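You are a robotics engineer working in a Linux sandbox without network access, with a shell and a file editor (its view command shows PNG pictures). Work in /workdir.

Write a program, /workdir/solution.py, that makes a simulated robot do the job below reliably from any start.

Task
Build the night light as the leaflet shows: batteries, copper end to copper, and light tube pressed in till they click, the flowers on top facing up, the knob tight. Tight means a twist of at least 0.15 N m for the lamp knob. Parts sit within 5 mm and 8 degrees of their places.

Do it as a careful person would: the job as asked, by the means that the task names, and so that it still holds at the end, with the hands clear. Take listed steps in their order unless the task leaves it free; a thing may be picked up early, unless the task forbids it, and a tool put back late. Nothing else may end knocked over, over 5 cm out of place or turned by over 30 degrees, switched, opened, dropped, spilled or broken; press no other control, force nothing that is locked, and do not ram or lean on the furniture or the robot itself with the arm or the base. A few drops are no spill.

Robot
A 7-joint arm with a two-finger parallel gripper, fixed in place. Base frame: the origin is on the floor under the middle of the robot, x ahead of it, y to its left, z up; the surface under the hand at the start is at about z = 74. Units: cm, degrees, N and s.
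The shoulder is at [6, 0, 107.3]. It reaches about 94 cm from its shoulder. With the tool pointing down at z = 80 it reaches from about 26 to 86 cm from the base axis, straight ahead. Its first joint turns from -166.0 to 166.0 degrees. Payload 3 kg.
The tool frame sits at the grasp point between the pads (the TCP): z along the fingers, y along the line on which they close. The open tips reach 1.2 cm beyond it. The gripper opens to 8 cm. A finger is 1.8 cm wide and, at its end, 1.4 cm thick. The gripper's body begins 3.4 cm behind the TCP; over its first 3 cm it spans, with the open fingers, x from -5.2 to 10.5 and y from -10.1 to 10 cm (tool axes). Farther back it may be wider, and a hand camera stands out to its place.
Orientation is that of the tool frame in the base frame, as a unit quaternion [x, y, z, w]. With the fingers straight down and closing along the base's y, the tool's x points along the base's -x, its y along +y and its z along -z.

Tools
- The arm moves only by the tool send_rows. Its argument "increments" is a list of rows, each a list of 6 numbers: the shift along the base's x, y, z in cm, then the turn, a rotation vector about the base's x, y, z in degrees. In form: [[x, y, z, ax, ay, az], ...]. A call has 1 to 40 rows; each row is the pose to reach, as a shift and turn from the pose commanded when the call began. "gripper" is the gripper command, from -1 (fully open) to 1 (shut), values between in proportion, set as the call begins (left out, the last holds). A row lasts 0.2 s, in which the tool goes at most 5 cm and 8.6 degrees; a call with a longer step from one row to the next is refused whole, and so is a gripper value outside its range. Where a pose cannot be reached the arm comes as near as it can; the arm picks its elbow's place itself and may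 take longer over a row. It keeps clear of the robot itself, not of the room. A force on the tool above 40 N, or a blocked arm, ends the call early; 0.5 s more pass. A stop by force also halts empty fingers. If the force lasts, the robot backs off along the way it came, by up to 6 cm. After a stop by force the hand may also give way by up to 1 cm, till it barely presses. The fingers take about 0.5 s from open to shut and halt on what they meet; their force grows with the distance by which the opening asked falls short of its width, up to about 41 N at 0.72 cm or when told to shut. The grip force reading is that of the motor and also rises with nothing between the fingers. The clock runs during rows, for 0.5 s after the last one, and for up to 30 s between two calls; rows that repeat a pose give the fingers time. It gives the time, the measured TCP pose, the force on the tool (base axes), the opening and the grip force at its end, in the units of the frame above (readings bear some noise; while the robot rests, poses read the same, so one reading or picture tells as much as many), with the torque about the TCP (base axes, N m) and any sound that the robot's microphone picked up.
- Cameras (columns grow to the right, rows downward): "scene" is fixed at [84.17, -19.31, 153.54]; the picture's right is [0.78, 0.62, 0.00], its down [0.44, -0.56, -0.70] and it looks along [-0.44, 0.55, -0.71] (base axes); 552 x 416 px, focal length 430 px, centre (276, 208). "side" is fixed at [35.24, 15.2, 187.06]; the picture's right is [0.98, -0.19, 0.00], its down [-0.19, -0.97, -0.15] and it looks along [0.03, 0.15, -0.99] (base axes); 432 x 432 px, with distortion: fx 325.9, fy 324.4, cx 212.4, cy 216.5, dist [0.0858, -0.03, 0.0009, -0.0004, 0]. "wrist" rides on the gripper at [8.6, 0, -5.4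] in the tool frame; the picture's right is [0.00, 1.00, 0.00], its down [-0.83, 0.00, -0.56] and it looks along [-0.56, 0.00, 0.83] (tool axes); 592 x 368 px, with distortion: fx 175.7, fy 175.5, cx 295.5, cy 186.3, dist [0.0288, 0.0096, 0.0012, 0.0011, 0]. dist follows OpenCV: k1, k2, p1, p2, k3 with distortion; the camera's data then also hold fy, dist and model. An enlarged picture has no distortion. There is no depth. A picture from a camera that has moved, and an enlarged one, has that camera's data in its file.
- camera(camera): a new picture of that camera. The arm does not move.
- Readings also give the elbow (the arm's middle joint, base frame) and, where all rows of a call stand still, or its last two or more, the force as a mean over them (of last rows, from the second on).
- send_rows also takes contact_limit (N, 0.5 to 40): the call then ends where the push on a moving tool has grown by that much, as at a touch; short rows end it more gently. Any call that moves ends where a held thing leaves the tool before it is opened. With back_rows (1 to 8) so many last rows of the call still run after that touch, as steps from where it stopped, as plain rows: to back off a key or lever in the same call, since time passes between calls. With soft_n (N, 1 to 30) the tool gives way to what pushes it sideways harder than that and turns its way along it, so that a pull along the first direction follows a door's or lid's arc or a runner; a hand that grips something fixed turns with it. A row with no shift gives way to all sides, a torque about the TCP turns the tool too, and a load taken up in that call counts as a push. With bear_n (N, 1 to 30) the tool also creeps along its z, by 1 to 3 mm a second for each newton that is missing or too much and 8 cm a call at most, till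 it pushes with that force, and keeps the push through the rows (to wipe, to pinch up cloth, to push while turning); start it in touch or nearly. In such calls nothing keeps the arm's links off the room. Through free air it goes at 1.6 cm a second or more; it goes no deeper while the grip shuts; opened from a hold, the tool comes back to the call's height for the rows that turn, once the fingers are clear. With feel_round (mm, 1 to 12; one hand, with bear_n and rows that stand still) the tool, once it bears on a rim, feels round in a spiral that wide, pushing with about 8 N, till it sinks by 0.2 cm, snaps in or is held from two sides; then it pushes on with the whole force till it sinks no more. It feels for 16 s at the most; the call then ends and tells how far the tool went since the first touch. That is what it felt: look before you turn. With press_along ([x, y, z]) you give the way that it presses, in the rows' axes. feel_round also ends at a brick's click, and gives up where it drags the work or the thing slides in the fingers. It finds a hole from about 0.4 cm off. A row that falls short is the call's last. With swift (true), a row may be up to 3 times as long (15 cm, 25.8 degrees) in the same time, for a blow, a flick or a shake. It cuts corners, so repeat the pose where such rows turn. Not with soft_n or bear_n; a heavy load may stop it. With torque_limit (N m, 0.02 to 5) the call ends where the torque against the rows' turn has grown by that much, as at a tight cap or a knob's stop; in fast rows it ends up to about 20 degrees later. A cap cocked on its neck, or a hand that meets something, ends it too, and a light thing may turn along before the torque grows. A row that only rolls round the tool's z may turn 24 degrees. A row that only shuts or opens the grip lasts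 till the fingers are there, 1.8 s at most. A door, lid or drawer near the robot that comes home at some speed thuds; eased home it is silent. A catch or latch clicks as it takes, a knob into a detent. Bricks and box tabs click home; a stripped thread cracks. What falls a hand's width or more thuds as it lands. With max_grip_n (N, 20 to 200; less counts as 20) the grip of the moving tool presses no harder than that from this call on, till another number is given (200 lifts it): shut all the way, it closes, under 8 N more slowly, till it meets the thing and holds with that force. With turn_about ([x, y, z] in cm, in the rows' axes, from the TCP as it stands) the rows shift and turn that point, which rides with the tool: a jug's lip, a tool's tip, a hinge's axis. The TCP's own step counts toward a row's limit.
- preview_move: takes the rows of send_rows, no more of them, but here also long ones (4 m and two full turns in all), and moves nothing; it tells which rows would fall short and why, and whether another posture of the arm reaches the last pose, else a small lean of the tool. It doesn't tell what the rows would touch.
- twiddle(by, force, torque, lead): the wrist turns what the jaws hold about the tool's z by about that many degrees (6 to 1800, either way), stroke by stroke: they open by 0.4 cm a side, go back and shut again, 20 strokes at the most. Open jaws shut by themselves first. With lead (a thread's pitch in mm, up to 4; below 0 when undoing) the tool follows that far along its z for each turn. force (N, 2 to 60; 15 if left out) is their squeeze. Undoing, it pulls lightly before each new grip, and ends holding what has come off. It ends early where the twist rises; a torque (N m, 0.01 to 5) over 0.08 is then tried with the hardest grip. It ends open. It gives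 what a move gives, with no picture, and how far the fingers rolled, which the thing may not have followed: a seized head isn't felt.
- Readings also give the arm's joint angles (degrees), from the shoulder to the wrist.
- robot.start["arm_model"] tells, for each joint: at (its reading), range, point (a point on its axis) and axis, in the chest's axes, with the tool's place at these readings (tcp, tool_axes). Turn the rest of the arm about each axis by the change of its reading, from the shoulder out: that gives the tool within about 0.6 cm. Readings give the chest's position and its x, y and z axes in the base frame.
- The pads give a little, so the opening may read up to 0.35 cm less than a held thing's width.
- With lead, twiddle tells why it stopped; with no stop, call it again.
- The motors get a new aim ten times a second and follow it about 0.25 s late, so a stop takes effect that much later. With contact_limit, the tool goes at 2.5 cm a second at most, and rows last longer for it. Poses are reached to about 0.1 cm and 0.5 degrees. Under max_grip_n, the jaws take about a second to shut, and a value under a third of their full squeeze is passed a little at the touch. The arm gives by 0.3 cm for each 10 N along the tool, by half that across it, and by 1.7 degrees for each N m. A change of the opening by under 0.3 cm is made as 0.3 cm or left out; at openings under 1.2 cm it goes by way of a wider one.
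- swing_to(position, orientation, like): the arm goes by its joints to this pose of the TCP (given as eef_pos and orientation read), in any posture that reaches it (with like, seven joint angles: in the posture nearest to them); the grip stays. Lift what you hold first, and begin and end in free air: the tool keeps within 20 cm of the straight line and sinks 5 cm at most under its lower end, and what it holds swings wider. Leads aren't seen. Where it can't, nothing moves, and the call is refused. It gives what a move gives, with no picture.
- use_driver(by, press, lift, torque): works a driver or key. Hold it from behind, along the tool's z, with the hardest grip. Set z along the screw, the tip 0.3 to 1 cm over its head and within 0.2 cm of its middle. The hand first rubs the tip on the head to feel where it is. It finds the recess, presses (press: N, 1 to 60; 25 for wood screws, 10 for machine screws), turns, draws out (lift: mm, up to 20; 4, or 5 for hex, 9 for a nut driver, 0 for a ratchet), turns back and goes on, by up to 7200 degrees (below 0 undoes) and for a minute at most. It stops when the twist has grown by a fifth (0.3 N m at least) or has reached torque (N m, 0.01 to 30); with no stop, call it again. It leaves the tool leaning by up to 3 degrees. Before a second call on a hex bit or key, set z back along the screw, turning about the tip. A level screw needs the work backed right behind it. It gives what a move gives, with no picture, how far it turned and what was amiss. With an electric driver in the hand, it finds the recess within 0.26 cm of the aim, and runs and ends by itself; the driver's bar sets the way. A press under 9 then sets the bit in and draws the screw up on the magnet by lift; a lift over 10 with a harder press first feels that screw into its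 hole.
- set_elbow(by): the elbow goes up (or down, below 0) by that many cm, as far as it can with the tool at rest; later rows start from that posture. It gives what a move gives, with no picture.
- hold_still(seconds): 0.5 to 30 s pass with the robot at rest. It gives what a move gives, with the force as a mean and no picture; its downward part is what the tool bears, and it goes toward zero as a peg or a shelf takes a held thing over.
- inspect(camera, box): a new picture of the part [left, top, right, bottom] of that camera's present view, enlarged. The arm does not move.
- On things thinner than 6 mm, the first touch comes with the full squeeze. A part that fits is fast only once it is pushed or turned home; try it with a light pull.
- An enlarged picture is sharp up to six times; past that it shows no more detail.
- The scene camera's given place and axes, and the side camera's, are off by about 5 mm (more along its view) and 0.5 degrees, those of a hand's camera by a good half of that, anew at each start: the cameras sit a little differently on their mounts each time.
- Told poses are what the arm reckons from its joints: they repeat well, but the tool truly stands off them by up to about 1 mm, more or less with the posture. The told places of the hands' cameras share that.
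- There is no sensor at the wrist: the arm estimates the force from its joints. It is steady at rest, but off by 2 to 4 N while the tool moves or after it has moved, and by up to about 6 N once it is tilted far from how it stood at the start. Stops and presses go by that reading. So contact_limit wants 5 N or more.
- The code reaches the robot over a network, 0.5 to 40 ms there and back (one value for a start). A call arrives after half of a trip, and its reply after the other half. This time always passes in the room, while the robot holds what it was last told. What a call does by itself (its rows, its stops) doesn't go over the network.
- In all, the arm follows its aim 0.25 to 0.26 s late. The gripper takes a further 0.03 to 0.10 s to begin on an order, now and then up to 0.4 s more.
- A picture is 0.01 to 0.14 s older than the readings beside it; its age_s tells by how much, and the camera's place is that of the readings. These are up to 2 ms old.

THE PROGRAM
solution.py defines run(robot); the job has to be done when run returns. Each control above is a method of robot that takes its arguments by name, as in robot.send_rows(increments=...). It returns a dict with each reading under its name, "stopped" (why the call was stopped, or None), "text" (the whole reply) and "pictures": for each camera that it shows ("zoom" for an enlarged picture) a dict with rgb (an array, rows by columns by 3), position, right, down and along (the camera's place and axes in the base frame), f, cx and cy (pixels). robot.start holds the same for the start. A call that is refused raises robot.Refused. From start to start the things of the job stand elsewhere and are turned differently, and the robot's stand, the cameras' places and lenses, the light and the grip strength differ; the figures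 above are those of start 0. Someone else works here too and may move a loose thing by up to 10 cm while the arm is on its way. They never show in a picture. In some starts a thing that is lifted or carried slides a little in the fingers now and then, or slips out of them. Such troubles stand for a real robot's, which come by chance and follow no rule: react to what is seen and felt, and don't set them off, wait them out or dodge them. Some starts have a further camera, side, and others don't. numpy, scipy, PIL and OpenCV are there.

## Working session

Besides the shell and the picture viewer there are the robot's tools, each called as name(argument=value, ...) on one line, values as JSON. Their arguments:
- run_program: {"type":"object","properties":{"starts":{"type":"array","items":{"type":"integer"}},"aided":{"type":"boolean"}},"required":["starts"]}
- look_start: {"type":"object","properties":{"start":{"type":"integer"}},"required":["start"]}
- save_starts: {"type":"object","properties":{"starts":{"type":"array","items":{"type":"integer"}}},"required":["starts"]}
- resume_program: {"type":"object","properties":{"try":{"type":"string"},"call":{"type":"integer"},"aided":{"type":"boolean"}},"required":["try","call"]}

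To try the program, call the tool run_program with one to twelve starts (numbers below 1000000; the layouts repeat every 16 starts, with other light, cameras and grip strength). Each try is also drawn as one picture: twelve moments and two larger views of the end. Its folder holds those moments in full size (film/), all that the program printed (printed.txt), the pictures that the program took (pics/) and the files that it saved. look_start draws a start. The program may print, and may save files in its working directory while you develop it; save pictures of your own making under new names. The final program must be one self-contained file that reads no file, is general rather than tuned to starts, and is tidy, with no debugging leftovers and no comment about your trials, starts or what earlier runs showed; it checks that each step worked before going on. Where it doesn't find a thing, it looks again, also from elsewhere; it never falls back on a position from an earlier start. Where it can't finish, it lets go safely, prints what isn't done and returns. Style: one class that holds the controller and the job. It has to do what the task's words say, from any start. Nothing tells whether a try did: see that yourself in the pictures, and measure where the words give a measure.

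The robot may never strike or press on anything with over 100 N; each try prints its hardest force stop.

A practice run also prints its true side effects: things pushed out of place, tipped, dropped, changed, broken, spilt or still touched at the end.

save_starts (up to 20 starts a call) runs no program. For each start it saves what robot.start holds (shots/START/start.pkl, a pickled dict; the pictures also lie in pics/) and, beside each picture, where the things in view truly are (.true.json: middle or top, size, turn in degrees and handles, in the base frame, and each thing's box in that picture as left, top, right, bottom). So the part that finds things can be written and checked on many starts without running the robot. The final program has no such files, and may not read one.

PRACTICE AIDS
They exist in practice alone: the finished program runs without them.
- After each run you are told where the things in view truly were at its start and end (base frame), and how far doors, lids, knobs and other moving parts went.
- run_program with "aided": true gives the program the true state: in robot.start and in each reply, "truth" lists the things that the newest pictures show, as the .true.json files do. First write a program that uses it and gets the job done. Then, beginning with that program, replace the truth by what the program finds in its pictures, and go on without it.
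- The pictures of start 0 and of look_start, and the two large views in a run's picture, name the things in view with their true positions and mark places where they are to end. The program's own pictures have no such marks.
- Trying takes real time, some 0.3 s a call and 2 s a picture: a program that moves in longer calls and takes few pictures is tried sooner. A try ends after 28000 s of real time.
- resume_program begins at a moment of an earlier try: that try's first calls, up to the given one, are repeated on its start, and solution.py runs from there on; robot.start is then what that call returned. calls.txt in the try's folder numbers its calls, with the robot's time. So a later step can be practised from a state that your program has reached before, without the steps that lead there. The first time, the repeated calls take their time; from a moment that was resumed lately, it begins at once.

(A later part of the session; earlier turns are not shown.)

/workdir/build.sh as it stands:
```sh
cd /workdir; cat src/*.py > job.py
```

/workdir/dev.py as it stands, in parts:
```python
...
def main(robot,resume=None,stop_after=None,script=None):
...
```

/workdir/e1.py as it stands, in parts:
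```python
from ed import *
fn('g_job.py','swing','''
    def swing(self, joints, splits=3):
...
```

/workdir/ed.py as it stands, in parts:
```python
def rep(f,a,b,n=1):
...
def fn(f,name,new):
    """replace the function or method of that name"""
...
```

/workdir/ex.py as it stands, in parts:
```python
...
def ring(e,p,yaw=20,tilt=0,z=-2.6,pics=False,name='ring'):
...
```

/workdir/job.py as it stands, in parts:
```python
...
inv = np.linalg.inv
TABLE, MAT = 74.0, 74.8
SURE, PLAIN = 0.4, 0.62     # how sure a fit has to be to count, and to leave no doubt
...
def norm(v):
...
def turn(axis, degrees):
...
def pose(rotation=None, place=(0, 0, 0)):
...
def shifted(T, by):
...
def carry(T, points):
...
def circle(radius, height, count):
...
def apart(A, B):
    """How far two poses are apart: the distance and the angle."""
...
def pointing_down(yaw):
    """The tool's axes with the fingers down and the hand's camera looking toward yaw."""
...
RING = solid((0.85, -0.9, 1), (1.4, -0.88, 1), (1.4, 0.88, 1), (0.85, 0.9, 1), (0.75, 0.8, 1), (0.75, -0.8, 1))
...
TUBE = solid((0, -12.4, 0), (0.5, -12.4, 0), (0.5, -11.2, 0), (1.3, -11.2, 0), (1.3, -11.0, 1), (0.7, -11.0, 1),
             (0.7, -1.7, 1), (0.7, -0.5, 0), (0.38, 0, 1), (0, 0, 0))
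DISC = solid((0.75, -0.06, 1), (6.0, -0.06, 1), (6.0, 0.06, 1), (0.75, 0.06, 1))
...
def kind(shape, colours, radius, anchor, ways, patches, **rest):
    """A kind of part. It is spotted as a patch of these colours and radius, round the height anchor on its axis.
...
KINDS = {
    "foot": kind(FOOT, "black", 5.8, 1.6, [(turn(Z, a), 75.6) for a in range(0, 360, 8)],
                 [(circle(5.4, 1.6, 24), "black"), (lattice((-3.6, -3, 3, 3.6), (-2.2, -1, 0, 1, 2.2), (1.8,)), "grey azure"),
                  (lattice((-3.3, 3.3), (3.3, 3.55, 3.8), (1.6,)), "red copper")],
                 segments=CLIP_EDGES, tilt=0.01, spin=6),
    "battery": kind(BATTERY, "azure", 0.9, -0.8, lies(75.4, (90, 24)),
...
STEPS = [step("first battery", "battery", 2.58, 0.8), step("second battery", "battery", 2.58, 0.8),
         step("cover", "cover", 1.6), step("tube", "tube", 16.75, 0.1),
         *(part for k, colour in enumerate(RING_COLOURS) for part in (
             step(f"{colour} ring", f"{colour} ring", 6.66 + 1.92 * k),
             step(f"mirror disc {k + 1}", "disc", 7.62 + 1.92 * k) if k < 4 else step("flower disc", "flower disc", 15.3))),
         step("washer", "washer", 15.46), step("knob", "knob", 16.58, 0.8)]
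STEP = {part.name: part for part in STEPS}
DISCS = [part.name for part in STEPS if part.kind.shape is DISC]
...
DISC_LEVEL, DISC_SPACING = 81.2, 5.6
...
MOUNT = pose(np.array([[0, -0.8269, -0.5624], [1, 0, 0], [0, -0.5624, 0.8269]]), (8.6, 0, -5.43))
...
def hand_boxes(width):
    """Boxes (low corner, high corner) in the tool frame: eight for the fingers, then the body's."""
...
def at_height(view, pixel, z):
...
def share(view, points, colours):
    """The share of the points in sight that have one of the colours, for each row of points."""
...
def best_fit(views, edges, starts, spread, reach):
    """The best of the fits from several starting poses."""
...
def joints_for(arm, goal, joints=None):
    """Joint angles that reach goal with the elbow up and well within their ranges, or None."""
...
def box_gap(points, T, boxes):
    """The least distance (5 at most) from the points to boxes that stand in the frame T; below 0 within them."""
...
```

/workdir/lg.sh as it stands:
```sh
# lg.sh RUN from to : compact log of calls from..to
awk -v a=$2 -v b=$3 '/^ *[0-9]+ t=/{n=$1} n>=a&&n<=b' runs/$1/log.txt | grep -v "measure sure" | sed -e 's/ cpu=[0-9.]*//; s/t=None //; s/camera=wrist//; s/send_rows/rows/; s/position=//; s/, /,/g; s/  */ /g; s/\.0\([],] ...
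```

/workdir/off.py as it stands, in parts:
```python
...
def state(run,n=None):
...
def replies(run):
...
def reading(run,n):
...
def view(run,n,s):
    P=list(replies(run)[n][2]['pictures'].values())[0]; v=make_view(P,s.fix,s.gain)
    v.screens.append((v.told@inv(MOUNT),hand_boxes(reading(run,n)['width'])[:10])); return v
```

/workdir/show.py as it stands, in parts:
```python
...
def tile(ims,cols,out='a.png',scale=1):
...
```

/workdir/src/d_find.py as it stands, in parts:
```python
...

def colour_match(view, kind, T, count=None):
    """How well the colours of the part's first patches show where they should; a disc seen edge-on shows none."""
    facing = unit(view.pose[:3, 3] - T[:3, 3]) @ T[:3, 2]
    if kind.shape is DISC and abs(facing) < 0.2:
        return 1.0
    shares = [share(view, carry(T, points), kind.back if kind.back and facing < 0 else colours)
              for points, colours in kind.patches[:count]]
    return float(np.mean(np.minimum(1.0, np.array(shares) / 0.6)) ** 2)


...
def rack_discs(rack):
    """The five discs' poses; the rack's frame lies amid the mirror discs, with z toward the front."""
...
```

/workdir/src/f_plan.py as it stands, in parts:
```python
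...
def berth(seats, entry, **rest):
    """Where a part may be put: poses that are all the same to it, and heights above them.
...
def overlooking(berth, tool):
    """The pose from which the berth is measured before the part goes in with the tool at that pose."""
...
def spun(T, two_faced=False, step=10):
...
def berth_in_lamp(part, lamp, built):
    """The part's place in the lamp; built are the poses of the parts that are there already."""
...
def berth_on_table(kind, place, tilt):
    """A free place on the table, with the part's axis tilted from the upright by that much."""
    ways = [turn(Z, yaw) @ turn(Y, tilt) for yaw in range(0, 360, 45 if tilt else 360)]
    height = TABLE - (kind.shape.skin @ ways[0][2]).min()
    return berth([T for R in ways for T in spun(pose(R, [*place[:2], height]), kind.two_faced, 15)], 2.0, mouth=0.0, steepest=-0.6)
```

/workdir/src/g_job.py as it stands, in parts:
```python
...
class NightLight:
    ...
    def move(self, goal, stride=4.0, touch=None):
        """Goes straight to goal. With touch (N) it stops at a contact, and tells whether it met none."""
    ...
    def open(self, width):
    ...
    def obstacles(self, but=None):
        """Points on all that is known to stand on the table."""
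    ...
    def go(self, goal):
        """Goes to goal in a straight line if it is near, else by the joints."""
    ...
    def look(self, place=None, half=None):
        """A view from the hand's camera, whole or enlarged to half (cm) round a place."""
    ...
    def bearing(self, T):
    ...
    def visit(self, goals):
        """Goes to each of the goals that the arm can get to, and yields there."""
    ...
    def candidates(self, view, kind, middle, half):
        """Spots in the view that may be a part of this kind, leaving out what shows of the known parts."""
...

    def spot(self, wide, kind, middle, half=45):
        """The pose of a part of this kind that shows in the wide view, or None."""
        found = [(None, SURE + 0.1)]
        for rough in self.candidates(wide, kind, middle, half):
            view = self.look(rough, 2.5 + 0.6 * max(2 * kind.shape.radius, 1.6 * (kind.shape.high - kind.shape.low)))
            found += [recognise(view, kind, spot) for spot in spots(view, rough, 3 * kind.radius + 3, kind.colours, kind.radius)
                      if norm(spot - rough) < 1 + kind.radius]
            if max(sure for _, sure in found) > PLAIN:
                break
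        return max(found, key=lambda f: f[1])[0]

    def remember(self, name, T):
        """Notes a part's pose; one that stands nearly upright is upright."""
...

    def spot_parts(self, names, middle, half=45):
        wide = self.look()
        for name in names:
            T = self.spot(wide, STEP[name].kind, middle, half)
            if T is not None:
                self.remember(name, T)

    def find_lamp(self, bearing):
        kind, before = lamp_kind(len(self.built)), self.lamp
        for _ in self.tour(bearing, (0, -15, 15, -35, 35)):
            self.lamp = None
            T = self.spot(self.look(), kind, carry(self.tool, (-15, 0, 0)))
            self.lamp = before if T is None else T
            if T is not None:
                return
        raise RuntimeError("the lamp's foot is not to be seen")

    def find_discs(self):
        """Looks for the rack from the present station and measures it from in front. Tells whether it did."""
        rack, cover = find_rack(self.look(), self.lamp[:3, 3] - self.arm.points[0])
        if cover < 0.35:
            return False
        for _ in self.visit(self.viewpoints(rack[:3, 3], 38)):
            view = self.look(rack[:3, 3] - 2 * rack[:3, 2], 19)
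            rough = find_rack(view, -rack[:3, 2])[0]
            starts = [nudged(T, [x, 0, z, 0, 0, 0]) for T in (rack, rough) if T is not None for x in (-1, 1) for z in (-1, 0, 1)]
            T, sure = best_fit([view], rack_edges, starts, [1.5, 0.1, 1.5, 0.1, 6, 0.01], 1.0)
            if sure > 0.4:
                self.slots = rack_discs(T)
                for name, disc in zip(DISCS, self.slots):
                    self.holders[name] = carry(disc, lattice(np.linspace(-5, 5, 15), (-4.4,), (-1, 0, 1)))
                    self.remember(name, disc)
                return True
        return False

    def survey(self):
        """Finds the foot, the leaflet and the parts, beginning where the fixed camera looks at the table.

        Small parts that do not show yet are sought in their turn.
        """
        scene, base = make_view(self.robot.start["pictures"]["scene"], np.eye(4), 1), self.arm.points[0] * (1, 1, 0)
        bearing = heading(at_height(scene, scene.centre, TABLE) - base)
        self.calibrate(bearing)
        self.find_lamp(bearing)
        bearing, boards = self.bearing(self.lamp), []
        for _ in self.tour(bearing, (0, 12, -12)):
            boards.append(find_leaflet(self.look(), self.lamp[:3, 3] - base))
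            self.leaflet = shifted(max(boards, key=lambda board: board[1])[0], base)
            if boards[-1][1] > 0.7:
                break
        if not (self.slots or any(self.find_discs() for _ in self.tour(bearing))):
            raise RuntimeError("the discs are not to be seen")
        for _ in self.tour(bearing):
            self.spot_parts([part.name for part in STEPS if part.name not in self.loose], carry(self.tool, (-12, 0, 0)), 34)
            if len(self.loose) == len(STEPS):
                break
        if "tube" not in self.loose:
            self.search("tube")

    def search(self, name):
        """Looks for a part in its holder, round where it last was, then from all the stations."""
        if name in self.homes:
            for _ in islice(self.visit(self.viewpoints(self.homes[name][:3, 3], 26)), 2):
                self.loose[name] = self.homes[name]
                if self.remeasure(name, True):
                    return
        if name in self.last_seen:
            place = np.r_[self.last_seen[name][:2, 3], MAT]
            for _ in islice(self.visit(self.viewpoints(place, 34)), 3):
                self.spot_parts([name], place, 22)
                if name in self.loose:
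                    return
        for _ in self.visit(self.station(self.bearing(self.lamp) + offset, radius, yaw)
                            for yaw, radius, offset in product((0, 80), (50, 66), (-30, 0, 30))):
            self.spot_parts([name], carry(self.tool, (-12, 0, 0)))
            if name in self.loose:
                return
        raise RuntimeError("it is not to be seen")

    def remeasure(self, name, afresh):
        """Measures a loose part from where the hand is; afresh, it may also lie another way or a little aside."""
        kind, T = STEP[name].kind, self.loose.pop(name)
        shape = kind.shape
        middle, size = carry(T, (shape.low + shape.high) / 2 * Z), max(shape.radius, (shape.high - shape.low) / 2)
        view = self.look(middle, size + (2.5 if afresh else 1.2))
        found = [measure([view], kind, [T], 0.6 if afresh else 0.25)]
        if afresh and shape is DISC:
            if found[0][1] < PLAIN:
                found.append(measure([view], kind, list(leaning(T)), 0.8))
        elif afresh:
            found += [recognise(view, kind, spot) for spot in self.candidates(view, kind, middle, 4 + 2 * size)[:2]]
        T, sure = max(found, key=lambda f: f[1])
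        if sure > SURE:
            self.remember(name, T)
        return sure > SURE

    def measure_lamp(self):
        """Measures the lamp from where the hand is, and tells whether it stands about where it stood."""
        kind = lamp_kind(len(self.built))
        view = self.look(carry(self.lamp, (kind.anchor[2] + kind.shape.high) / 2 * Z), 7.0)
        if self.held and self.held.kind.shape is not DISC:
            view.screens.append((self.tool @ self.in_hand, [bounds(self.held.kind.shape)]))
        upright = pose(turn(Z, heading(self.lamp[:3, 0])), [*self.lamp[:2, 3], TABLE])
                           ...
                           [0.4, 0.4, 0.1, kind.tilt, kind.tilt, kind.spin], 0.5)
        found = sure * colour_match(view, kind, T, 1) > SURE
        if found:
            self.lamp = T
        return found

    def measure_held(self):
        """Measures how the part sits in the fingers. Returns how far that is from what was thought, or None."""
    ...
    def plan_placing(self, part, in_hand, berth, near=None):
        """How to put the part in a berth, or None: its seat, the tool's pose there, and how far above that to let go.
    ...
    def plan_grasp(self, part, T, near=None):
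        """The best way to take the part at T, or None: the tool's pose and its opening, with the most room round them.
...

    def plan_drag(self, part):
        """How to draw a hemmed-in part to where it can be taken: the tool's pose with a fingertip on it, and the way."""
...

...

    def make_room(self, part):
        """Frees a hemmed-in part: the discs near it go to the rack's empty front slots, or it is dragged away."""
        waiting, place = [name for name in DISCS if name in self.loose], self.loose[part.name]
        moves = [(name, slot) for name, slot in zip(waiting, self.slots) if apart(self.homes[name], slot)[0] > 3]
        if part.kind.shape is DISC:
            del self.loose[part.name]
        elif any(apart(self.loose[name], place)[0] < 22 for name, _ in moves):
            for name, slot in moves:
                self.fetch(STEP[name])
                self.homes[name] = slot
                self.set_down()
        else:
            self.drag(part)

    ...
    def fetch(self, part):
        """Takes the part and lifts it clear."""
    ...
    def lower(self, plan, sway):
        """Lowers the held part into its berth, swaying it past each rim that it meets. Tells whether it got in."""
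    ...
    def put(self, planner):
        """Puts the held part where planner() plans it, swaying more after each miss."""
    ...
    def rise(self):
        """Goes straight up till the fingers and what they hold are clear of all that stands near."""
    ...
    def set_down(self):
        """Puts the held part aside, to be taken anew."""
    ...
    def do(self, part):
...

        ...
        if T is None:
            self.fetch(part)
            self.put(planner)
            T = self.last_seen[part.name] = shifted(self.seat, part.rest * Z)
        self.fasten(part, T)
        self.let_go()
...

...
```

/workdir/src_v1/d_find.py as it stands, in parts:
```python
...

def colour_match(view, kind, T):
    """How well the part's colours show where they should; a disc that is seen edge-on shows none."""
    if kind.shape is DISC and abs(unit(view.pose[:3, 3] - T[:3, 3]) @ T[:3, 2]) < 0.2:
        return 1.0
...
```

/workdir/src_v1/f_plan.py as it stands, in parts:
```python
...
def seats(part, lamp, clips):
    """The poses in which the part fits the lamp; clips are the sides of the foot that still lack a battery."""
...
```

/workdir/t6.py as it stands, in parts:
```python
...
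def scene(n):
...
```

View /workdir/a.png

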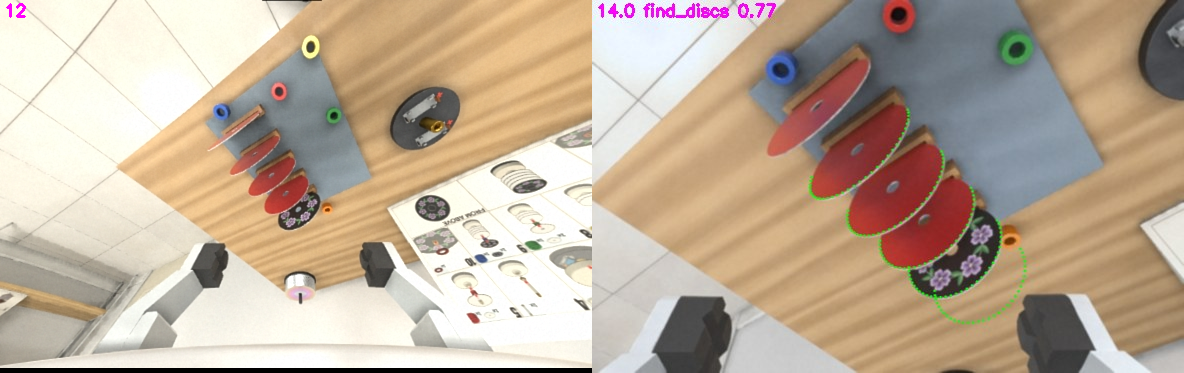

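```bash
cd /workdir && grep -n "=== do green" runs/025_start9/log.txt | head -2; N=$(grep "=== do green" runs/025_start9/log.txt | head -1 | sed 's/.*state //; s/)//'); sh lg.sh 025_start9 $N $((N+32)) 110 | grep -v "^ *[0-9]* camera" | head -40; python3 - <<E
from off import *
R=replies('025_start9'); ims=[]
for k in range($N+1,$N+31):
    P=R[k][2].get('pictures')
    if P and R[k][0]=='camera':
        im=list(P.values())[0]['rgb'].copy(); cv2.putText(im,str(k),(4,16),0,.55,(255,0,255),2); ims.append(im)
show.tile(ims[:9],3,'a.png',.9)
E
```

```text
579:=== do green ring (state 352)
610:=== do green ring (state 378)
 352 inspect 
 fit0 measure score 0.75 at [47.2 66.19 85.49] axis [ 0. 0.01 -1. ]
=== do green ring (state 352)
 353 t=487.9 swing_to [50.1,23.5,108] like=[28,-8,-0,127,0,62,-0] -> p=[50.08,23.48,107.99] F=[-0.8,2.8,0.2] w
 355 t=490.8 swing_to [32.4,42.4,108] like=[58,-8,-0,127,0,62,-0] -> p=[32.5,42.32,107.97] F=[0.5,0.8,-0.8] w=
 357 t=492.9 swing_to [7.7,49.9,108] like=[88,-8,-0,127,0,62,-0] -> p=[7.62,49.89,107.95] F=[1.4,-0.9,0.4] w=1
 359 t=496.6 swing_to [64.2,31,108] like=[28,20,0,91,0,70,-0] -> p=[64.2,31.05,107.96] F=[-0.3,-0.6,0.7] w=1.1
 361 t=499.6 swing_to [40.9,56,108] like=[58,20,0,91,0,70,-0] -> p=[41.02,55.88,108] F=[-0.9,1.5,-0.7] w=1.19 
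 363 t=502.5 swing_to [8.2,66,108] like=[88,20,0,91,0,70,-0] -> p=[8.34,65.94,107.99] F=[-0.3,0.7,0.5] w=1.19 
 365 t=506.5 swing_to [50.1,23.5,108] like=[28,-8,0,127,0,62,-80] -> p=[50.08,23.63,107.94] F=[0.9,1.3,0.6] w=
 367 t=508.9 swing_to [32.4,42.4,108] like=[58,-8,0,127,0,62,-80] -> p=[32.41,42.5,107.98] F=[1,-1.1,-0.9] w=1
 369 t=511.1 swing_to [7.7,49.9,108] like=[88,-8,0,127,0,62,-80] -> p=[7.64,50.03,107.97] F=[0.1,-0.6,0.2] w=1
 371 t=514.2 swing_to [64.2,31,108] like=[28,20,0,91,0,70,-80] -> p=[64.25,31.05,108.01] F=[1.4,-0.9,-1.3] w=1
 373 inspect 
 fit0 measure score 0.22 at [86.52 36.12 75.36] axis [-0.06 -0.21 0.98]
 374 t=517.5 swing_to [40.9,56,108] like=[58,20,0,91,0,70,-80] -> p=[40.85,56.11,107.96] F=[-0.3,0.9,1.1] w=1.
 376 t=520.3 swing_to [8.2,66,108] like=[88,20,0,91,0,70,-80] -> p=[8.27,65.92,107.97] F=[-0.1,2.4,0] w=1.19 
!!! green ring it is not to be seen
=== recover (state 377)
 378 t=522.2 rows n=1 to=[0,0,0,0,0,0] gripper=0.43 -> p=[8.28,65.92,107.98] F=[-0.1,2.3,0.1] w=2.3 
=== do green ring (state 378)
 379 t=525.3 swing_to [50.1,23.5,108] like=[28,-8,-0,127,0,62,-0] -> p=[50.08,23.47,108.04] F=[-0.1,1.9,-0.1] 
 381 t=528.4 swing_to [32.4,42.4,108] like=[58,-8,-0,127,0,62,-0] -> p=[32.43,42.42,108.01] F=[-0.2,2.1,-0.1] 
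 383 t=530.5 swing_to [7.7,49.9,108] like=[88,-8,-0,127,0,62,-0] -> p=[7.69,49.9,107.99] F=[2.9,0.8,0] w=2.3 
```

View /workdir/a.png

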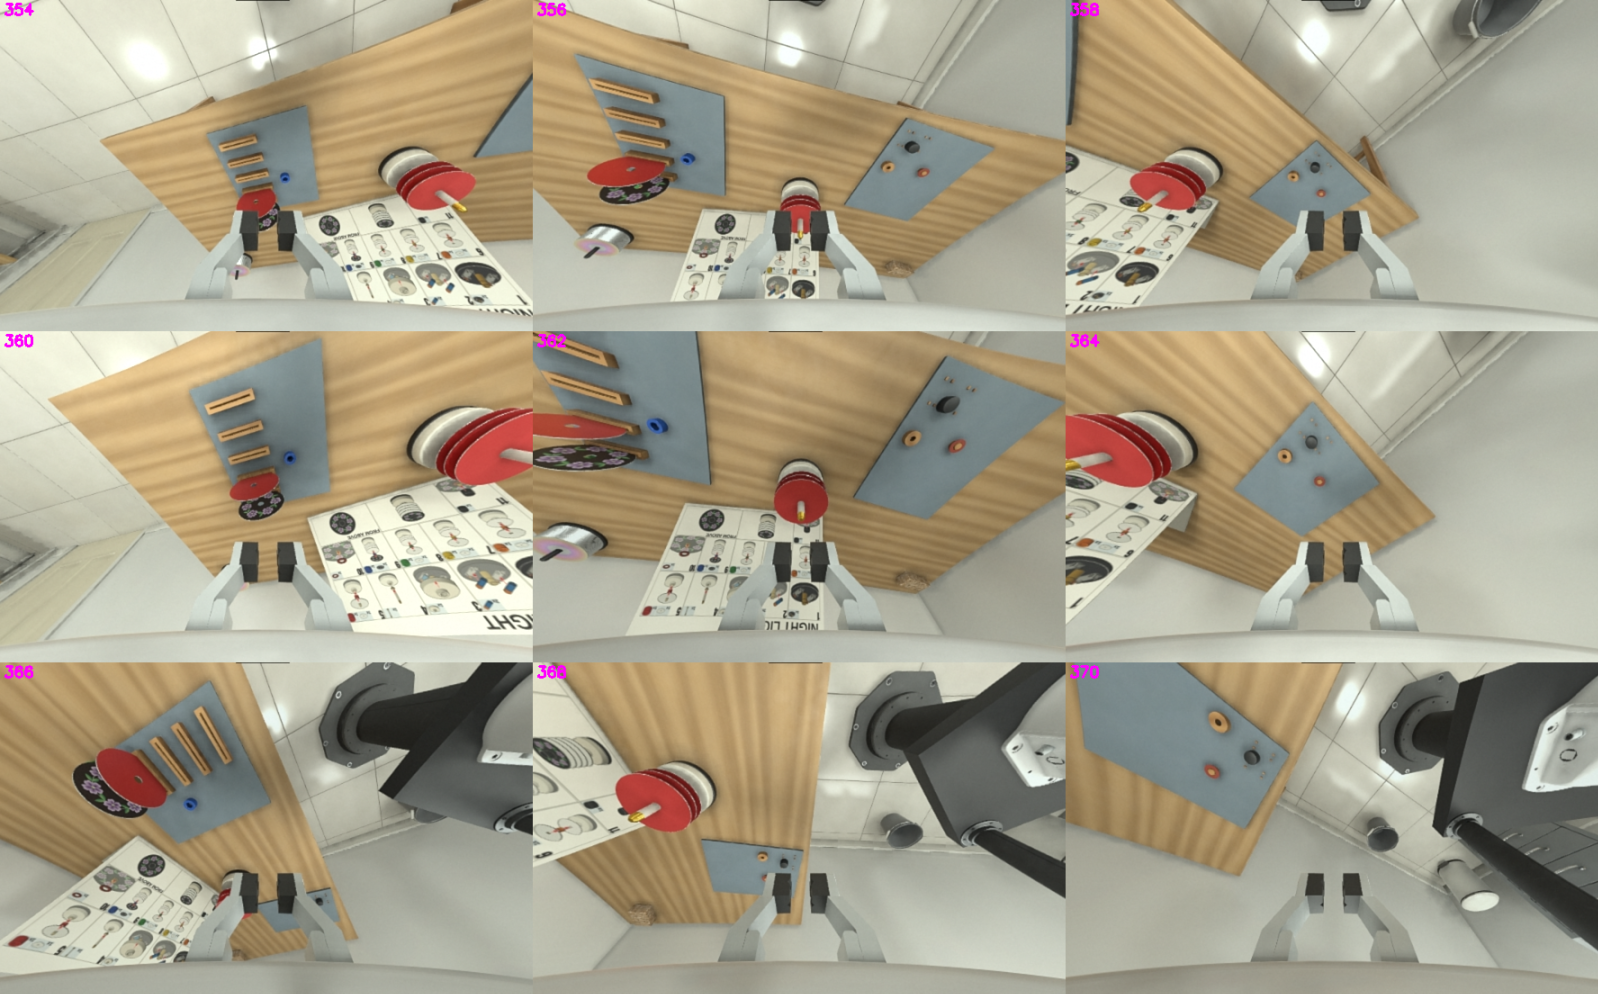

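```bash
cd /workdir && sh lg.sh 025_start13 58 72 150; grep -n "held mirror disc 1" runs/025_start13/log.txt | cut -c1-150;  python3 fits.py 025_start3 r364 r365 r368 r369 r372 r373
```

```text
 58 t=109.8 rows n=6 to=[0,0,10.88,0,0,0] -> p=[24.67,63.58,93.44] F=[-3,-0.5,-1] w=1.27 
 59 t=114.3 swing_to [36.5,31.7,108] like=[46,-19,-0,138,0,61,0] -> p=[36.56,31.68,107.92] F=[-2.7,1.1,-1.6] w=1.28 
 60 camera 
 61 t=119.9 swing_to [36.9,31.6,82.6] like=[42,15,0,141,23,37,-158] -> p=[36.92,31.6,82.57] F=[-1.3,1.7,-0.3] w=1.28 
 62 t=120.9 rows n=2 to=[-0.07,0.05,-3.83,0.06,-0.21,0.41] -> p=[36.86,31.71,78.77] F=[-1.8,-1.2,0.6] w=1.28 
 63 t=121.8 rows n=2 to=[-0.01,-0.06,-2.93,-0.27,0.15,-0.22] -> p=[36.89,31.59,75.82] F=[-2.8,-1.2,2.7] w=1.28 
 64 t=123.8 rows n=7 to=[0,0,-0.28,0,0,0] -> p=[36.91,31.6,75.8] F=[-2.9,-0.9,6.8] w=1.28 
 65 t=124.8 rows n=1 to=[-0.06,0.05,-0.26,0.2,0.62,-0.16] contact_limit=6 -> p=[36.91,31.61,75.79] F=[-2.8,0.1,0.7] w=1.28 stopped in row 1: the force
 66 t=125.6 rows n=1 to=[-0.06,0.04,0.3,0.22,-0.08,-0.07] -> p=[36.78,31.61,76.03] F=[-1.5,0.3,-2.2] w=1.28 
 67 t=126.3 rows n=1 to=[0.07,0.04,0.06,0.22,-0.08,-0.07] -> p=[36.89,31.6,76.15] F=[-2.9,0.7,-1.2] w=1.28 
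 68 t=128.3 rows n=7 to=[0,0,-0.31,0,0,0] -> p=[36.88,31.69,75.82] F=[-2.7,-0.5,-0.8] w=1.28 
 69 t=130.2 rows n=7 to=[0,0,-0.31,0,0,0] -> p=[36.9,31.62,75.78] F=[-5.7,-1.8,8.2] w=1.28 
 70 t=131.0 rows n=1 to=[0,0,0.38,0,0,0] -> p=[36.89,31.63,75.86] F=[-2.9,0.9,-1.4] w=1.28 
 lowered False sway 0.15 left 0.32 release 0.00 entry 2.00
 71 t=132.3 rows n=4 to=[0,0,7,0,0,0] -> p=[36.87,31.56,82.9] F=[-1.5,0.2,-1.1] w=1.28 
 72 t=133.5 rows n=3 to=[-0.02,0.09,-4.16,-0.37,0.38,-0.09] -> p=[36.9,31.76,78.69] F=[-3.9,-1.4,-0.6] w=1.28 
497:     held mirror disc 1 moved None in_hand [ 0.07 -0.    3.85] axis [-0. -1. -0.] | ERR [ 0.43 -2.59  0.17] truth yaw 6.0 tilt 180
504:     held mirror disc 1 moved 0.78 in_hand [0.76 0.   3.49] axis [-0. -1. -0.] | ERR [-0.2  -2.99  0.15] truth yaw 6.0 tilt 179
511:     held mirror disc 1 moved 1.21 in_hand [0.58 0.   4.68] axis [-0. -1. -0.] | ERR [-0.13 -1.82  0.18] truth yaw 6.0 tilt 180
518:     held mirror disc 1 moved 0.72 in_hand [0.37 0.   5.37] axis [-0. -1. -0.] | ERR [ 0.05 -1.06  0.18] truth yaw 6.0 tilt 180
525:     held mirror disc 1 moved None in_hand [0.37 0.   5.37] axis [-0. -1. -0.] | ERR [ 0.06 -1.12  0.17] truth yaw 6.0 tilt 179
571:     held mirror disc 1 moved 0.05 in_hand [0.06 0.   3.87] axis [-0. -1.  0.] | ERR [ 0.23 -0.05  0.16] truth yaw -2.0 tilt 180
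6
```

View /workdir/a.png

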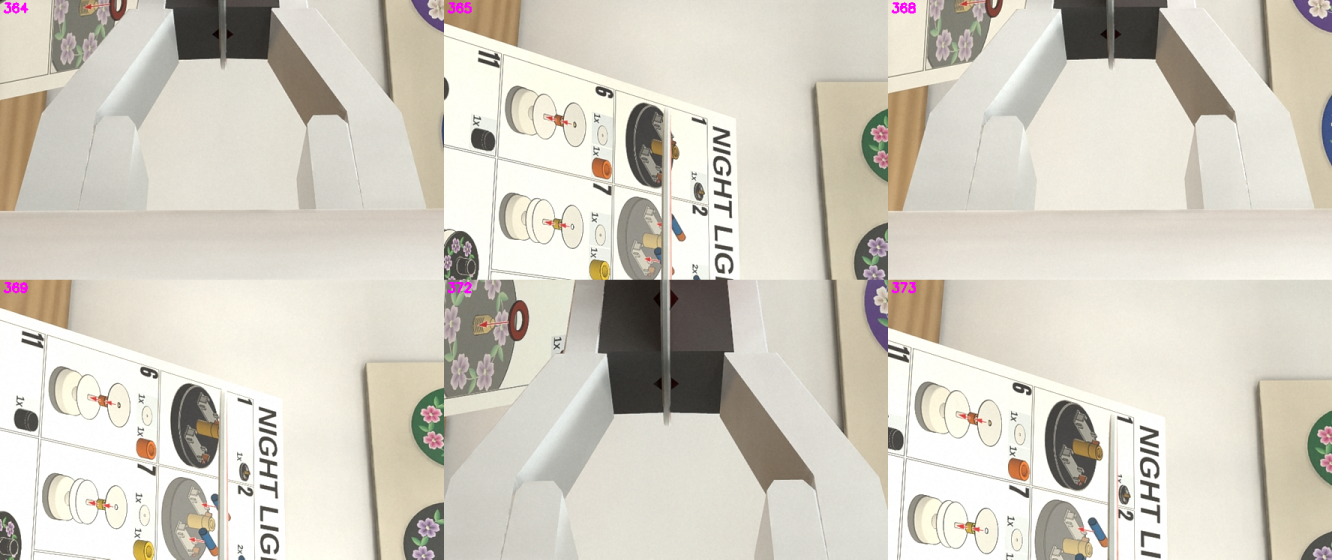

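```bash
cd /workdir && export OMP_NUM_THREADS=1 && python3 - <<'E'
from ed import *
# lamp: edges alone
rep('d_find.py','''def colour_match(view, kind, T, count=None):
    """How well the colours of the part's first patches show where they should; a disc seen edge-on shows none."""''','''def colour_match(view, kind, T):
    """How well the part's colours show where they should; a disc that is seen edge-on shows none."""''')
rep('d_find.py','''    shares = [share(view, carry(T, points), kind.back if kind.back and facing < 0 else colours)
              for points, colours in kind.patches[:count]]''','''    shares = [share(view, carry(T, points), kind.back if kind.back and facing < 0 else colours) for points, colours in kind.patches]''')
rep('g_job.py','''        found = sure * colour_match(view, kind, T, 1) > SURE
        if found:
            self.lamp = T
        return found''','''        if sure > SURE:
            self.lamp = T
        return sure > SURE''')
# rack: neighbouring slots
rep('g_job.py','''            T, sure = best_fit([view], rack_edges, starts, [1.5, 0.1, 1.5, 0.1, 6, 0.01], 1.0)
            if sure > 0.4:''','''            spread = [1.5, 0.1, 1.5, 0.1, 6, 0.01]
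            T = best_fit([view], rack_edges, starts, spread, 1.0)[0]
            T, sure = best_fit([view], rack_edges, [T @ pose(None, k * DISC_SPACING * Z) for k in (-1, 0, 1)], spread, 0.6)
            if sure > 0.5 and colour_match(view, KINDS["flower disc"], rack_discs(T)[4]) > 0.05:''')
rep('f_plan.py','2.0, mouth=0.0, steepest=-0.6)','2.0, mouth=0.0, enough=0.8, steepest=-0.6)')
fn('g_job.py','plan_drag','''
    def is_free(self, part, T):
        grasp = self.plan_grasp(part, T)
        return grasp is not None and grasp.room > 0.5 and grasp.cost < 9

    def way_out(self, part):
        """A straight way over the table to where the part could be taken, or None."""
        T, points = self.loose[part.name], self.obstacles(part.name)
        ways = [way for way in np.vstack([circle(length, 0, 16) for length in (6, 9)])
                if cdist(T[:3, 3] + np.linspace(way / 4, way, 8), points).min() > part.kind.shape.radius + 0.8]
        ways.sort(key=lambda way: norm(T[:3, 3] + way - self.arm.points[0]) / 3 - min(7, cdist([T[:3, 3] + way], points).min()))
        return next((way for way in ways[:8] if self.is_free(part, shifted(T, way))), None)
''')
fn('g_job.py','drag','''
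    def free_ring(self, ring):
        """With the end of the held tube in its hole, draws a ring that the discs hem in to where it can be taken."""
        tube, plan, before = self.held, None, None
        for _ in range(6):
            if ring.name not in self.loose:
                self.search(ring.name)
            T = self.loose[ring.name]
            way = None if T[2, 2] < 0.85 or self.is_free(ring, T) else self.way_out(ring)
            hole = berth(spun(pose(None, carry(T, RING.high * Z) - (TUBE.low + 1.05) * Z)), 1.05, enough=0.6)
            plan = None if way is None else self.plan_placing(tube, self.in_hand, hole, plan and plan.tool)
            if plan is None:
                return
            if before is None or apart(T, before)[0] > 1:
                self.go(overlooking(hole, plan.tool))
                before = T if self.measure_held() is not None and self.remeasure(ring.name, True) else None
                continue
            if self.lower(plan, 0.15):
                self.move(shifted(self.tool, way), 0.3, touch=8)
            self.rise()
            self.last_seen[ring.name], before = shifted(self.loose.pop(ring.name), way / 2), None
''')
fn('g_job.py','make_room','''
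    def make_room(self, part):
        """Moves the discs that still wait to the rack's empty front slots, if they stand near the part."""
        waiting, place = [name for name in DISCS if name in self.loose], self.loose.pop(part.name)
        moves = [(name, slot) for name, slot in zip(waiting, self.slots) if apart(self.homes[name], slot)[0] > 3]
        if part.kind.shape is DISC or not any(apart(self.loose[name], place)[0] < 22 for name, _ in moves):
            raise RuntimeError("there is no way to take it")
        self.loose[part.name] = place
        for name, slot in moves:
            self.fetch(STEP[name])
            self.homes[name] = slot
            self.set_down()
''')
rep('g_job.py','''            self.fetch(part)
            self.put(planner)''','''            self.fetch(part)
            if part.sort == "tube":
                self.free_ring(STEPS[len(self.built) + 1])
            self.put(planner)''')
# search
fn('g_job.py','station','''
    def station(self, bearing, radius=50, yaw=0, lean=0):
        """A pose high over the table from which the hand's camera overlooks that bearing; the tool leans outward."""
        R = turn(Z, bearing) @ turn(Y, -lean) @ pointing_down(yaw)
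        return pose(R, self.arm.points[0] * (1, 1, 0) + turn(Z, bearing) @ (radius, 0, 108))
''')
fn('g_job.py','spot_parts','''
    def spot_parts(self, names, half=45):
        wide = self.look()
        for name in names:
            T = self.spot(wide, STEP[name].kind, half)
            if T is not None:
                self.remember(name, T)
''')
rep('g_job.py','''    def spot(self, wide, kind, middle, half=45):
        """The pose of a part of this kind that shows in the wide view, or None."""
        found = [(None, SURE + 0.1)]
        for rough in self.candidates(wide, kind, middle, half):''','''    def spot(self, wide, kind, half=45):
        """The pose of a part of this kind that shows within half (cm) of the wide view's middle, or None."""
        found = [(None, SURE + 0.1)]
        for rough in self.candidates(wide, kind, at_height(wide, wide.centre - (0, 20), MAT), half):''')
rep('g_job.py','T = self.spot(self.look(), kind, carry(self.tool, (-15, 0, 0)))','T = self.spot(self.look(), kind)')
rep('g_job.py','if part.name not in self.loose], carry(self.tool, (-12, 0, 0)), 34)','if part.name not in self.loose], 34)')
rep('g_job.py','self.spot_parts([name], place, 22)','self.spot_parts([name], 24)')
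rep('g_job.py','''        for _ in self.visit(self.station(self.bearing(self.lamp) + offset, radius, yaw)
                            for yaw, radius, offset in product((0, 80), (50, 66), (-30, 0, 30))):
            self.spot_parts([name], carry(self.tool, (-12, 0, 0)))''','''        stances = ((50, 0, 0), (82, 180, 25), (66, 0, 0), (56, 80, 0), (64, -90, 0))
        for _ in self.visit(self.station(self.bearing(self.lamp) + offset, *stance) for stance in stances for offset in (-35, 0, 30)):
            self.spot_parts([name])''')
E
sh build.sh; python3 - <<'E'
from t6 import *
for n in range(16):
    s=scene(n)
    for part in STEPS[:3]:
        s.loose.pop(part.name,None); s.built.append(inv(s.lamp)@berth_in_lamp(part,s.lamp,s.built).seats[0])
    s.loose.pop('tube',None)
    part=STEP['red ring']; t0=time.time(); g=s.plan_grasp(part,s.loose[part.name])
    print(n,g and (round(g.cost,1),round(g.room,2)),round(time.time()-t0,1),end=' | ')
    if n==10:
        way=s.way_out(part); print('way',way@s.loose[DISCS[4]][:3,:3],time.time()-t0)
print([joints_for(s.arm,s.station(20,*st)) for st in ((50, 0, 0), (82, 180, 25), (66, 0, 0), (56, 80, 0), (64, -90, 0))], (s.station(0,82,180,25)@MOUNT))
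s=state('025_start3'); v=view('025_start3',14,s)
T=s.slots[0]@pose(None,-1.5*5.6*Z)
for k in (-1,0,1):
    U,sc=best_fit([v],rack_edges,[T@pose(None,k*5.6*Z)],[1.5, 0.1, 1.5, 0.1, 6, 0.01],.6); print(k,sc,colour_match(v,KINDS['flower disc'],rack_discs(U)[4]))
import re
for run in sorted(glob.glob('runs/02[45]_*')):
    run=run[5:]; L=open(f'runs/{run}/log.txt').read(); n=int(re.findall(r'(\d+) t=None[^\n]*\n *fit0 find_discs',L)[-1]); s=state(run); v=view(run,n,s); T=s.slots[0]@pose(None,-1.5*5.6*Z)
    print(run,[(round(f[1],2),round(colour_match(v,KINDS['flower disc'],rack_discs(f[0])[4]),2)) for f in [best_fit([v],rack_edges,[T@pose(None,k*5.6*Z)],[1.5, 0.1, 1.5, 0.1, 6, 0.01],.6) for k in (-1,0,1)]])
E
```

```text
0 (np.float64(0.9), 1.8) 0.8 | 1 (np.float64(0.0), 2.91) 0.2 | 2 (np.float64(0.1), 2.2) 0.3 | 3 (np.float64(3.1), 0.66) 9.7 | 4 (np.float64(3.9), 0.43) 18.7 | 5 (np.float64(0.0), 2.19) 0.3 | 6 (np.float64(0.0), 1.99) 0.3 | 7 (np.float64(3.2), 1.35) 7.9 | 8 (np.float64(0.6), 1.81) 0.4 | 9 (np.float64(0.0), 3.29) 0.3 | 10 (np.float64(15.0), 0.22) 38.3 | way [6.38 0.   6.34] 40.208359718322754
11 (np.float64(2.6), 0.7) 10.3 | 12 (np.float64(4.3), 1.28) 20.5 | 13 (np.float64(2.2), 1.42) 4.6 | 14 (np.float64(0.1), 1.57) 0.3 | 15 (np.float64(0.1), 1.84) 0.3 | [array([ 20.  ,  -8.49,   0.  , 126.98,  -0.  ,  61.5 ,   0.  ]), array([  20.01,   38.63,   -0.  ,   69.04,   -0.  ,   47.32, -179.99]), array([20.  , 19.51, -0.  , 90.85, -0.  , 69.63,  0.  ]), array([ 20.01,   1.74,   0.  , 115.04,  -0.  ,  63.22, -79.99]), array([20.  , 15.73,  0.  , 96.34, -0.  , 67.93, 90.  ])] [[ -0.    -0.99  -0.16  93.52]
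 [ -1.     0.     0.    -0.  ]
 [ -0.     0.16  -0.99 116.56]
 [  0.     0.     0.     1.  ]]
-1 0.6544411955883437 0.0
0 0.7793973527948657 0.25
1 0.9381231483246426 1.0
024_start1 [(0.72, 0.25), (0.88, 1.0), (0.75, 0.0)]
024_start11 [(0.76, 0.44), (0.93, 0.69), (0.78, 0.0)]
024_start12 [(0.78, 0.25), (0.97, 0.69), (0.8, 0.0)]
024_start13 [(0.75, 0.44), (0.93, 0.69), (0.78, 0.0)]
024_start14 [(0.77, 0.25), (0.93, 1.0), (0.78, 0.0)]
024_start15 [(0.71, 0.25), (0.87, 1.0), (0.72, 0.0)]
024_start2 [(0.72, 0.44), (0.89, 0.69), (0.74, 0.0)]
024_start21 [(0.73, 0.25), (0.9, 1.0), (0.74, 0.0)]
024_start3 [(0.65, 0.04), (0.77, 0.11), (0.94, 1.0)]
024_start7 [(0.77, 0.44), (0.94, 1.0), (0.79, 0.0)]
024_start8 [(0.79, 0.44), (0.96, 1.0), (0.81, 0.0)]
024_start9 [(0.75, 0.25), (0.91, 1.0), (0.77, 0.0)]
025_start1 [(0.72, 0.25), (0.88, 1.0), (0.74, 0.0)]
025_start10 [(0.77, 0.44), (0.95, 1.0), (0.8, 0.0)]
025_start11 [(0.76, 0.44), (0.94, 0.69), (0.78, 0.0)]
025_start13 [(0.75, 0.44), (0.92, 0.69), (0.77, 0.0)]
025_start3 [(0.65, 0.0), (0.78, 0.25), (0.94, 1.0)]
025_start9 [(0.75, 0.25), (0.92, 1.0), (0.78, 0.0)]
```

```bash
cd /workdir && export OMP_NUM_THREADS=1 && python3 - <<'E'
from ed import *
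rep('g_job.py','''if sure > 0.5 and colour_match(view, KINDS["flower disc"], rack_discs(T)[4]) > 0.05:''','if sure > PLAIN:')
rep('g_job.py','(82, 180, 25)','(78, 180, 25)')
rep('g_job.py','grasp.room > 0.5 and grasp.cost < 9','grasp.room > 0.3 and grasp.cost < 8')
fn('g_job.py','way_out','''
    def way_out(self, part, tool):
        """A straight way over the table, for the part and the tool, to where the part could be taken; or None."""
        def is_open(way):
            return (cdist(T[:3, 3] + np.linspace(way / 4, way, 8), points).min() > part.kind.shape.radius + 0.8
                    and all(box_gap(points, shifted(tool, k * way), boxes) > 0.3 for k in (0.3, 0.6, 1))
                    and joints_for(self.arm, shifted(tool, way)) is not None)

        T, points, boxes = self.loose[part.name], self.obstacles(part.name), hand_boxes(self.reading["width"])
        ways = [way for way in np.vstack([circle(length, 0, 16) for length in (6, 9)]) if is_open(way)]
        ways.sort(key=lambda way: norm(T[:3, 3] + way - self.arm.points[0]) / 3 - min(7, cdist([T[:3, 3] + way], points).min()))
        return next((way for way in ways[:8] if self.is_free(part, shifted(T, way))), None)
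''')
rep('g_job.py','''            way = None if T[2, 2] < 0.85 or self.is_free(ring, T) else self.way_out(ring)
''','''            if T[2, 2] < 0.85 or self.is_free(ring, T):
                return
''')
rep('g_job.py','''            plan = None if way is None else self.plan_placing(tube, self.in_hand, hole, plan and plan.tool)
            if plan is None:
                return
''','''            plan = self.plan_placing(tube, self.in_hand, hole, plan and plan.tool)
            way = plan and self.way_out(ring, plan.tool)
            if way is None:
                return
''')
E
sh build.sh; grep "===" runs/025_start10/log.txt | head -6; grep "remember red" runs/025_start10/log.txt; python3 - <<'E'
from t6 import *
s=scene(10)
for part in STEPS[:3]:
    s.loose.pop(part.name,None); s.built.append(inv(s.lamp)@berth_in_lamp(part,s.lamp,s.built).seats[0])
s.loose.pop('tube',None); s.reading['width']=1.4
ring=STEP['red ring']; T=s.loose[ring.name]; t0=time.time()
ih=pose(turn(X,180),(0,0,-2.5))
hole = berth(spun(pose(None, carry(T, RING.high * Z) - (TUBE.low + 1.05) * Z)), 1.05, enough=0.6)
plan=s.plan_placing(STEP['tube'],ih,hole); print(plan and (plan.tool,plan.cost,plan.release))
way=s.way_out(ring,plan.tool); print('way',way@s.loose[DISCS[4]][:3,:3],time.time()-t0)
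E
```

```text
=== do first battery (state 47)
=== do second battery (state 86)
=== do cover (state 123)
=== do tube (state 151)
=== do red ring (state 179)
=== recover (state 190)
     remember red ring [81.27 21.32 75.56] axis [-0. -0.  1.] | ERR [ 0.37 -0.38 -0.14] truth yaw 134.0 tilt 0
(array([[-0.94, -0.34,  0.  , 80.9 ],
       [-0.34,  0.94, -0.  , 21.7 ],
       [ 0.  , -0.  , -1.  , 85.45],
       [ 0.  ,  0.  ,  0.  ,  1.  ]]), np.float64(0.3596350186507743), 0.0)
way [6.38 0.   6.34] 1.7520930767059326
```

```bash
cd /workdir && cat > solution.py <<'E'
import sys
sys.path.insert(0,'/workdir')
import dev
def run(robot):
    dev.main(robot,('025_start10',151),stop_after=6)
E
```

```text
(no output)
```

resume_program(try="025_start10", call=151, aided=true)

```text
start 10: the program ran to its end; ended at 787 s after 214 calls; force stops 0; side effects: none; picture: runs/026_start10/film.png
truly, at the start (base frame, cm): lamp foot middle [41.4, 46.6, 76.7], turned -160.0 degrees; battery cover middle [11.3, 82.3, 76.7], turned -147.0 degrees; red ring middle [80.9, 21.7, 75.7], turned 134.0 degrees; mirror disc middle [58.6, 7.0, 81.2], turned -45.0 degrees; orange ring middle [61.9, 45.6, 74.9], turned 37.0 degrees; mirror disc middle [62.6, 10.9, 81.2], turned -45.0 degrees; yellow ring middle [52.6, 15.2, 75.7], turned 80.0 degrees; mirror disc middle [66.6, 14.9, 81.2], turned -45.0 degrees; green ring middle [59.7, 1.3, 75.7], turned -13.0 degrees; mirror disc middle [70.5, 18.8, 81.2], turned -45.0 degrees; blue ring middle [47.0, 20.5, 75.7], turned 147.0 degrees; violet flower disc middle [74.5, 22.8, 81.2], turned -45.0 degrees; fibre washer middle [12.9, 67.5, 75.9], turned -50.0 degrees; lamp battery middle [4.9, 65.0, 75.5], turned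 -134.0 degrees; lamp battery middle [27.4, 60.3, 75.3], turned 34.0 degrees; light tube middle [20.8, 60.4, 81.3], turned -50.0 degrees
truly, at the end (base frame, cm): lamp foot middle [41.4, 46.6, 76.7], turned -160.0 degrees; battery cover middle [41.4, 46.7, 77.5], turned -178.0 degrees; red ring middle [41.4, 46.6, 80.7], turned 129.0 degrees; mirror disc middle [41.4, 46.6, 81.7], turned 27.0 degrees; orange ring middle [61.9, 45.6, 74.9], turned 37.0 degrees; mirror disc middle [62.6, 10.9, 81.2], turned -45.0 degrees; yellow ring middle [52.6, 15.2, 75.7], turned 80.0 degrees; mirror disc middle [66.6, 14.9, 81.2], turned -45.0 degrees; green ring middle [59.7, 1.3, 75.7], turned -13.0 degrees; mirror disc middle [70.5, 18.8, 81.2], turned -45.0 degrees; blue ring middle [47.0, 20.5, 75.7], turned 147.0 degrees; violet flower disc middle [74.5, 22.8, 81.2], turned -45.0 degrees; fibre washer middle [12.9, 67.5, 75.9], turned -50.0 degrees; lamp battery middle [38.3, 45.5, 76.7], turned -161.0 degrees; lamp battery middle [44.5, 47.7, 76.7], turned -162.0 degrees; light tube middle [41.4, 46.6, 84.6], turned -73.0 degrees
stopped as asked
calls 365 time 786.6
```

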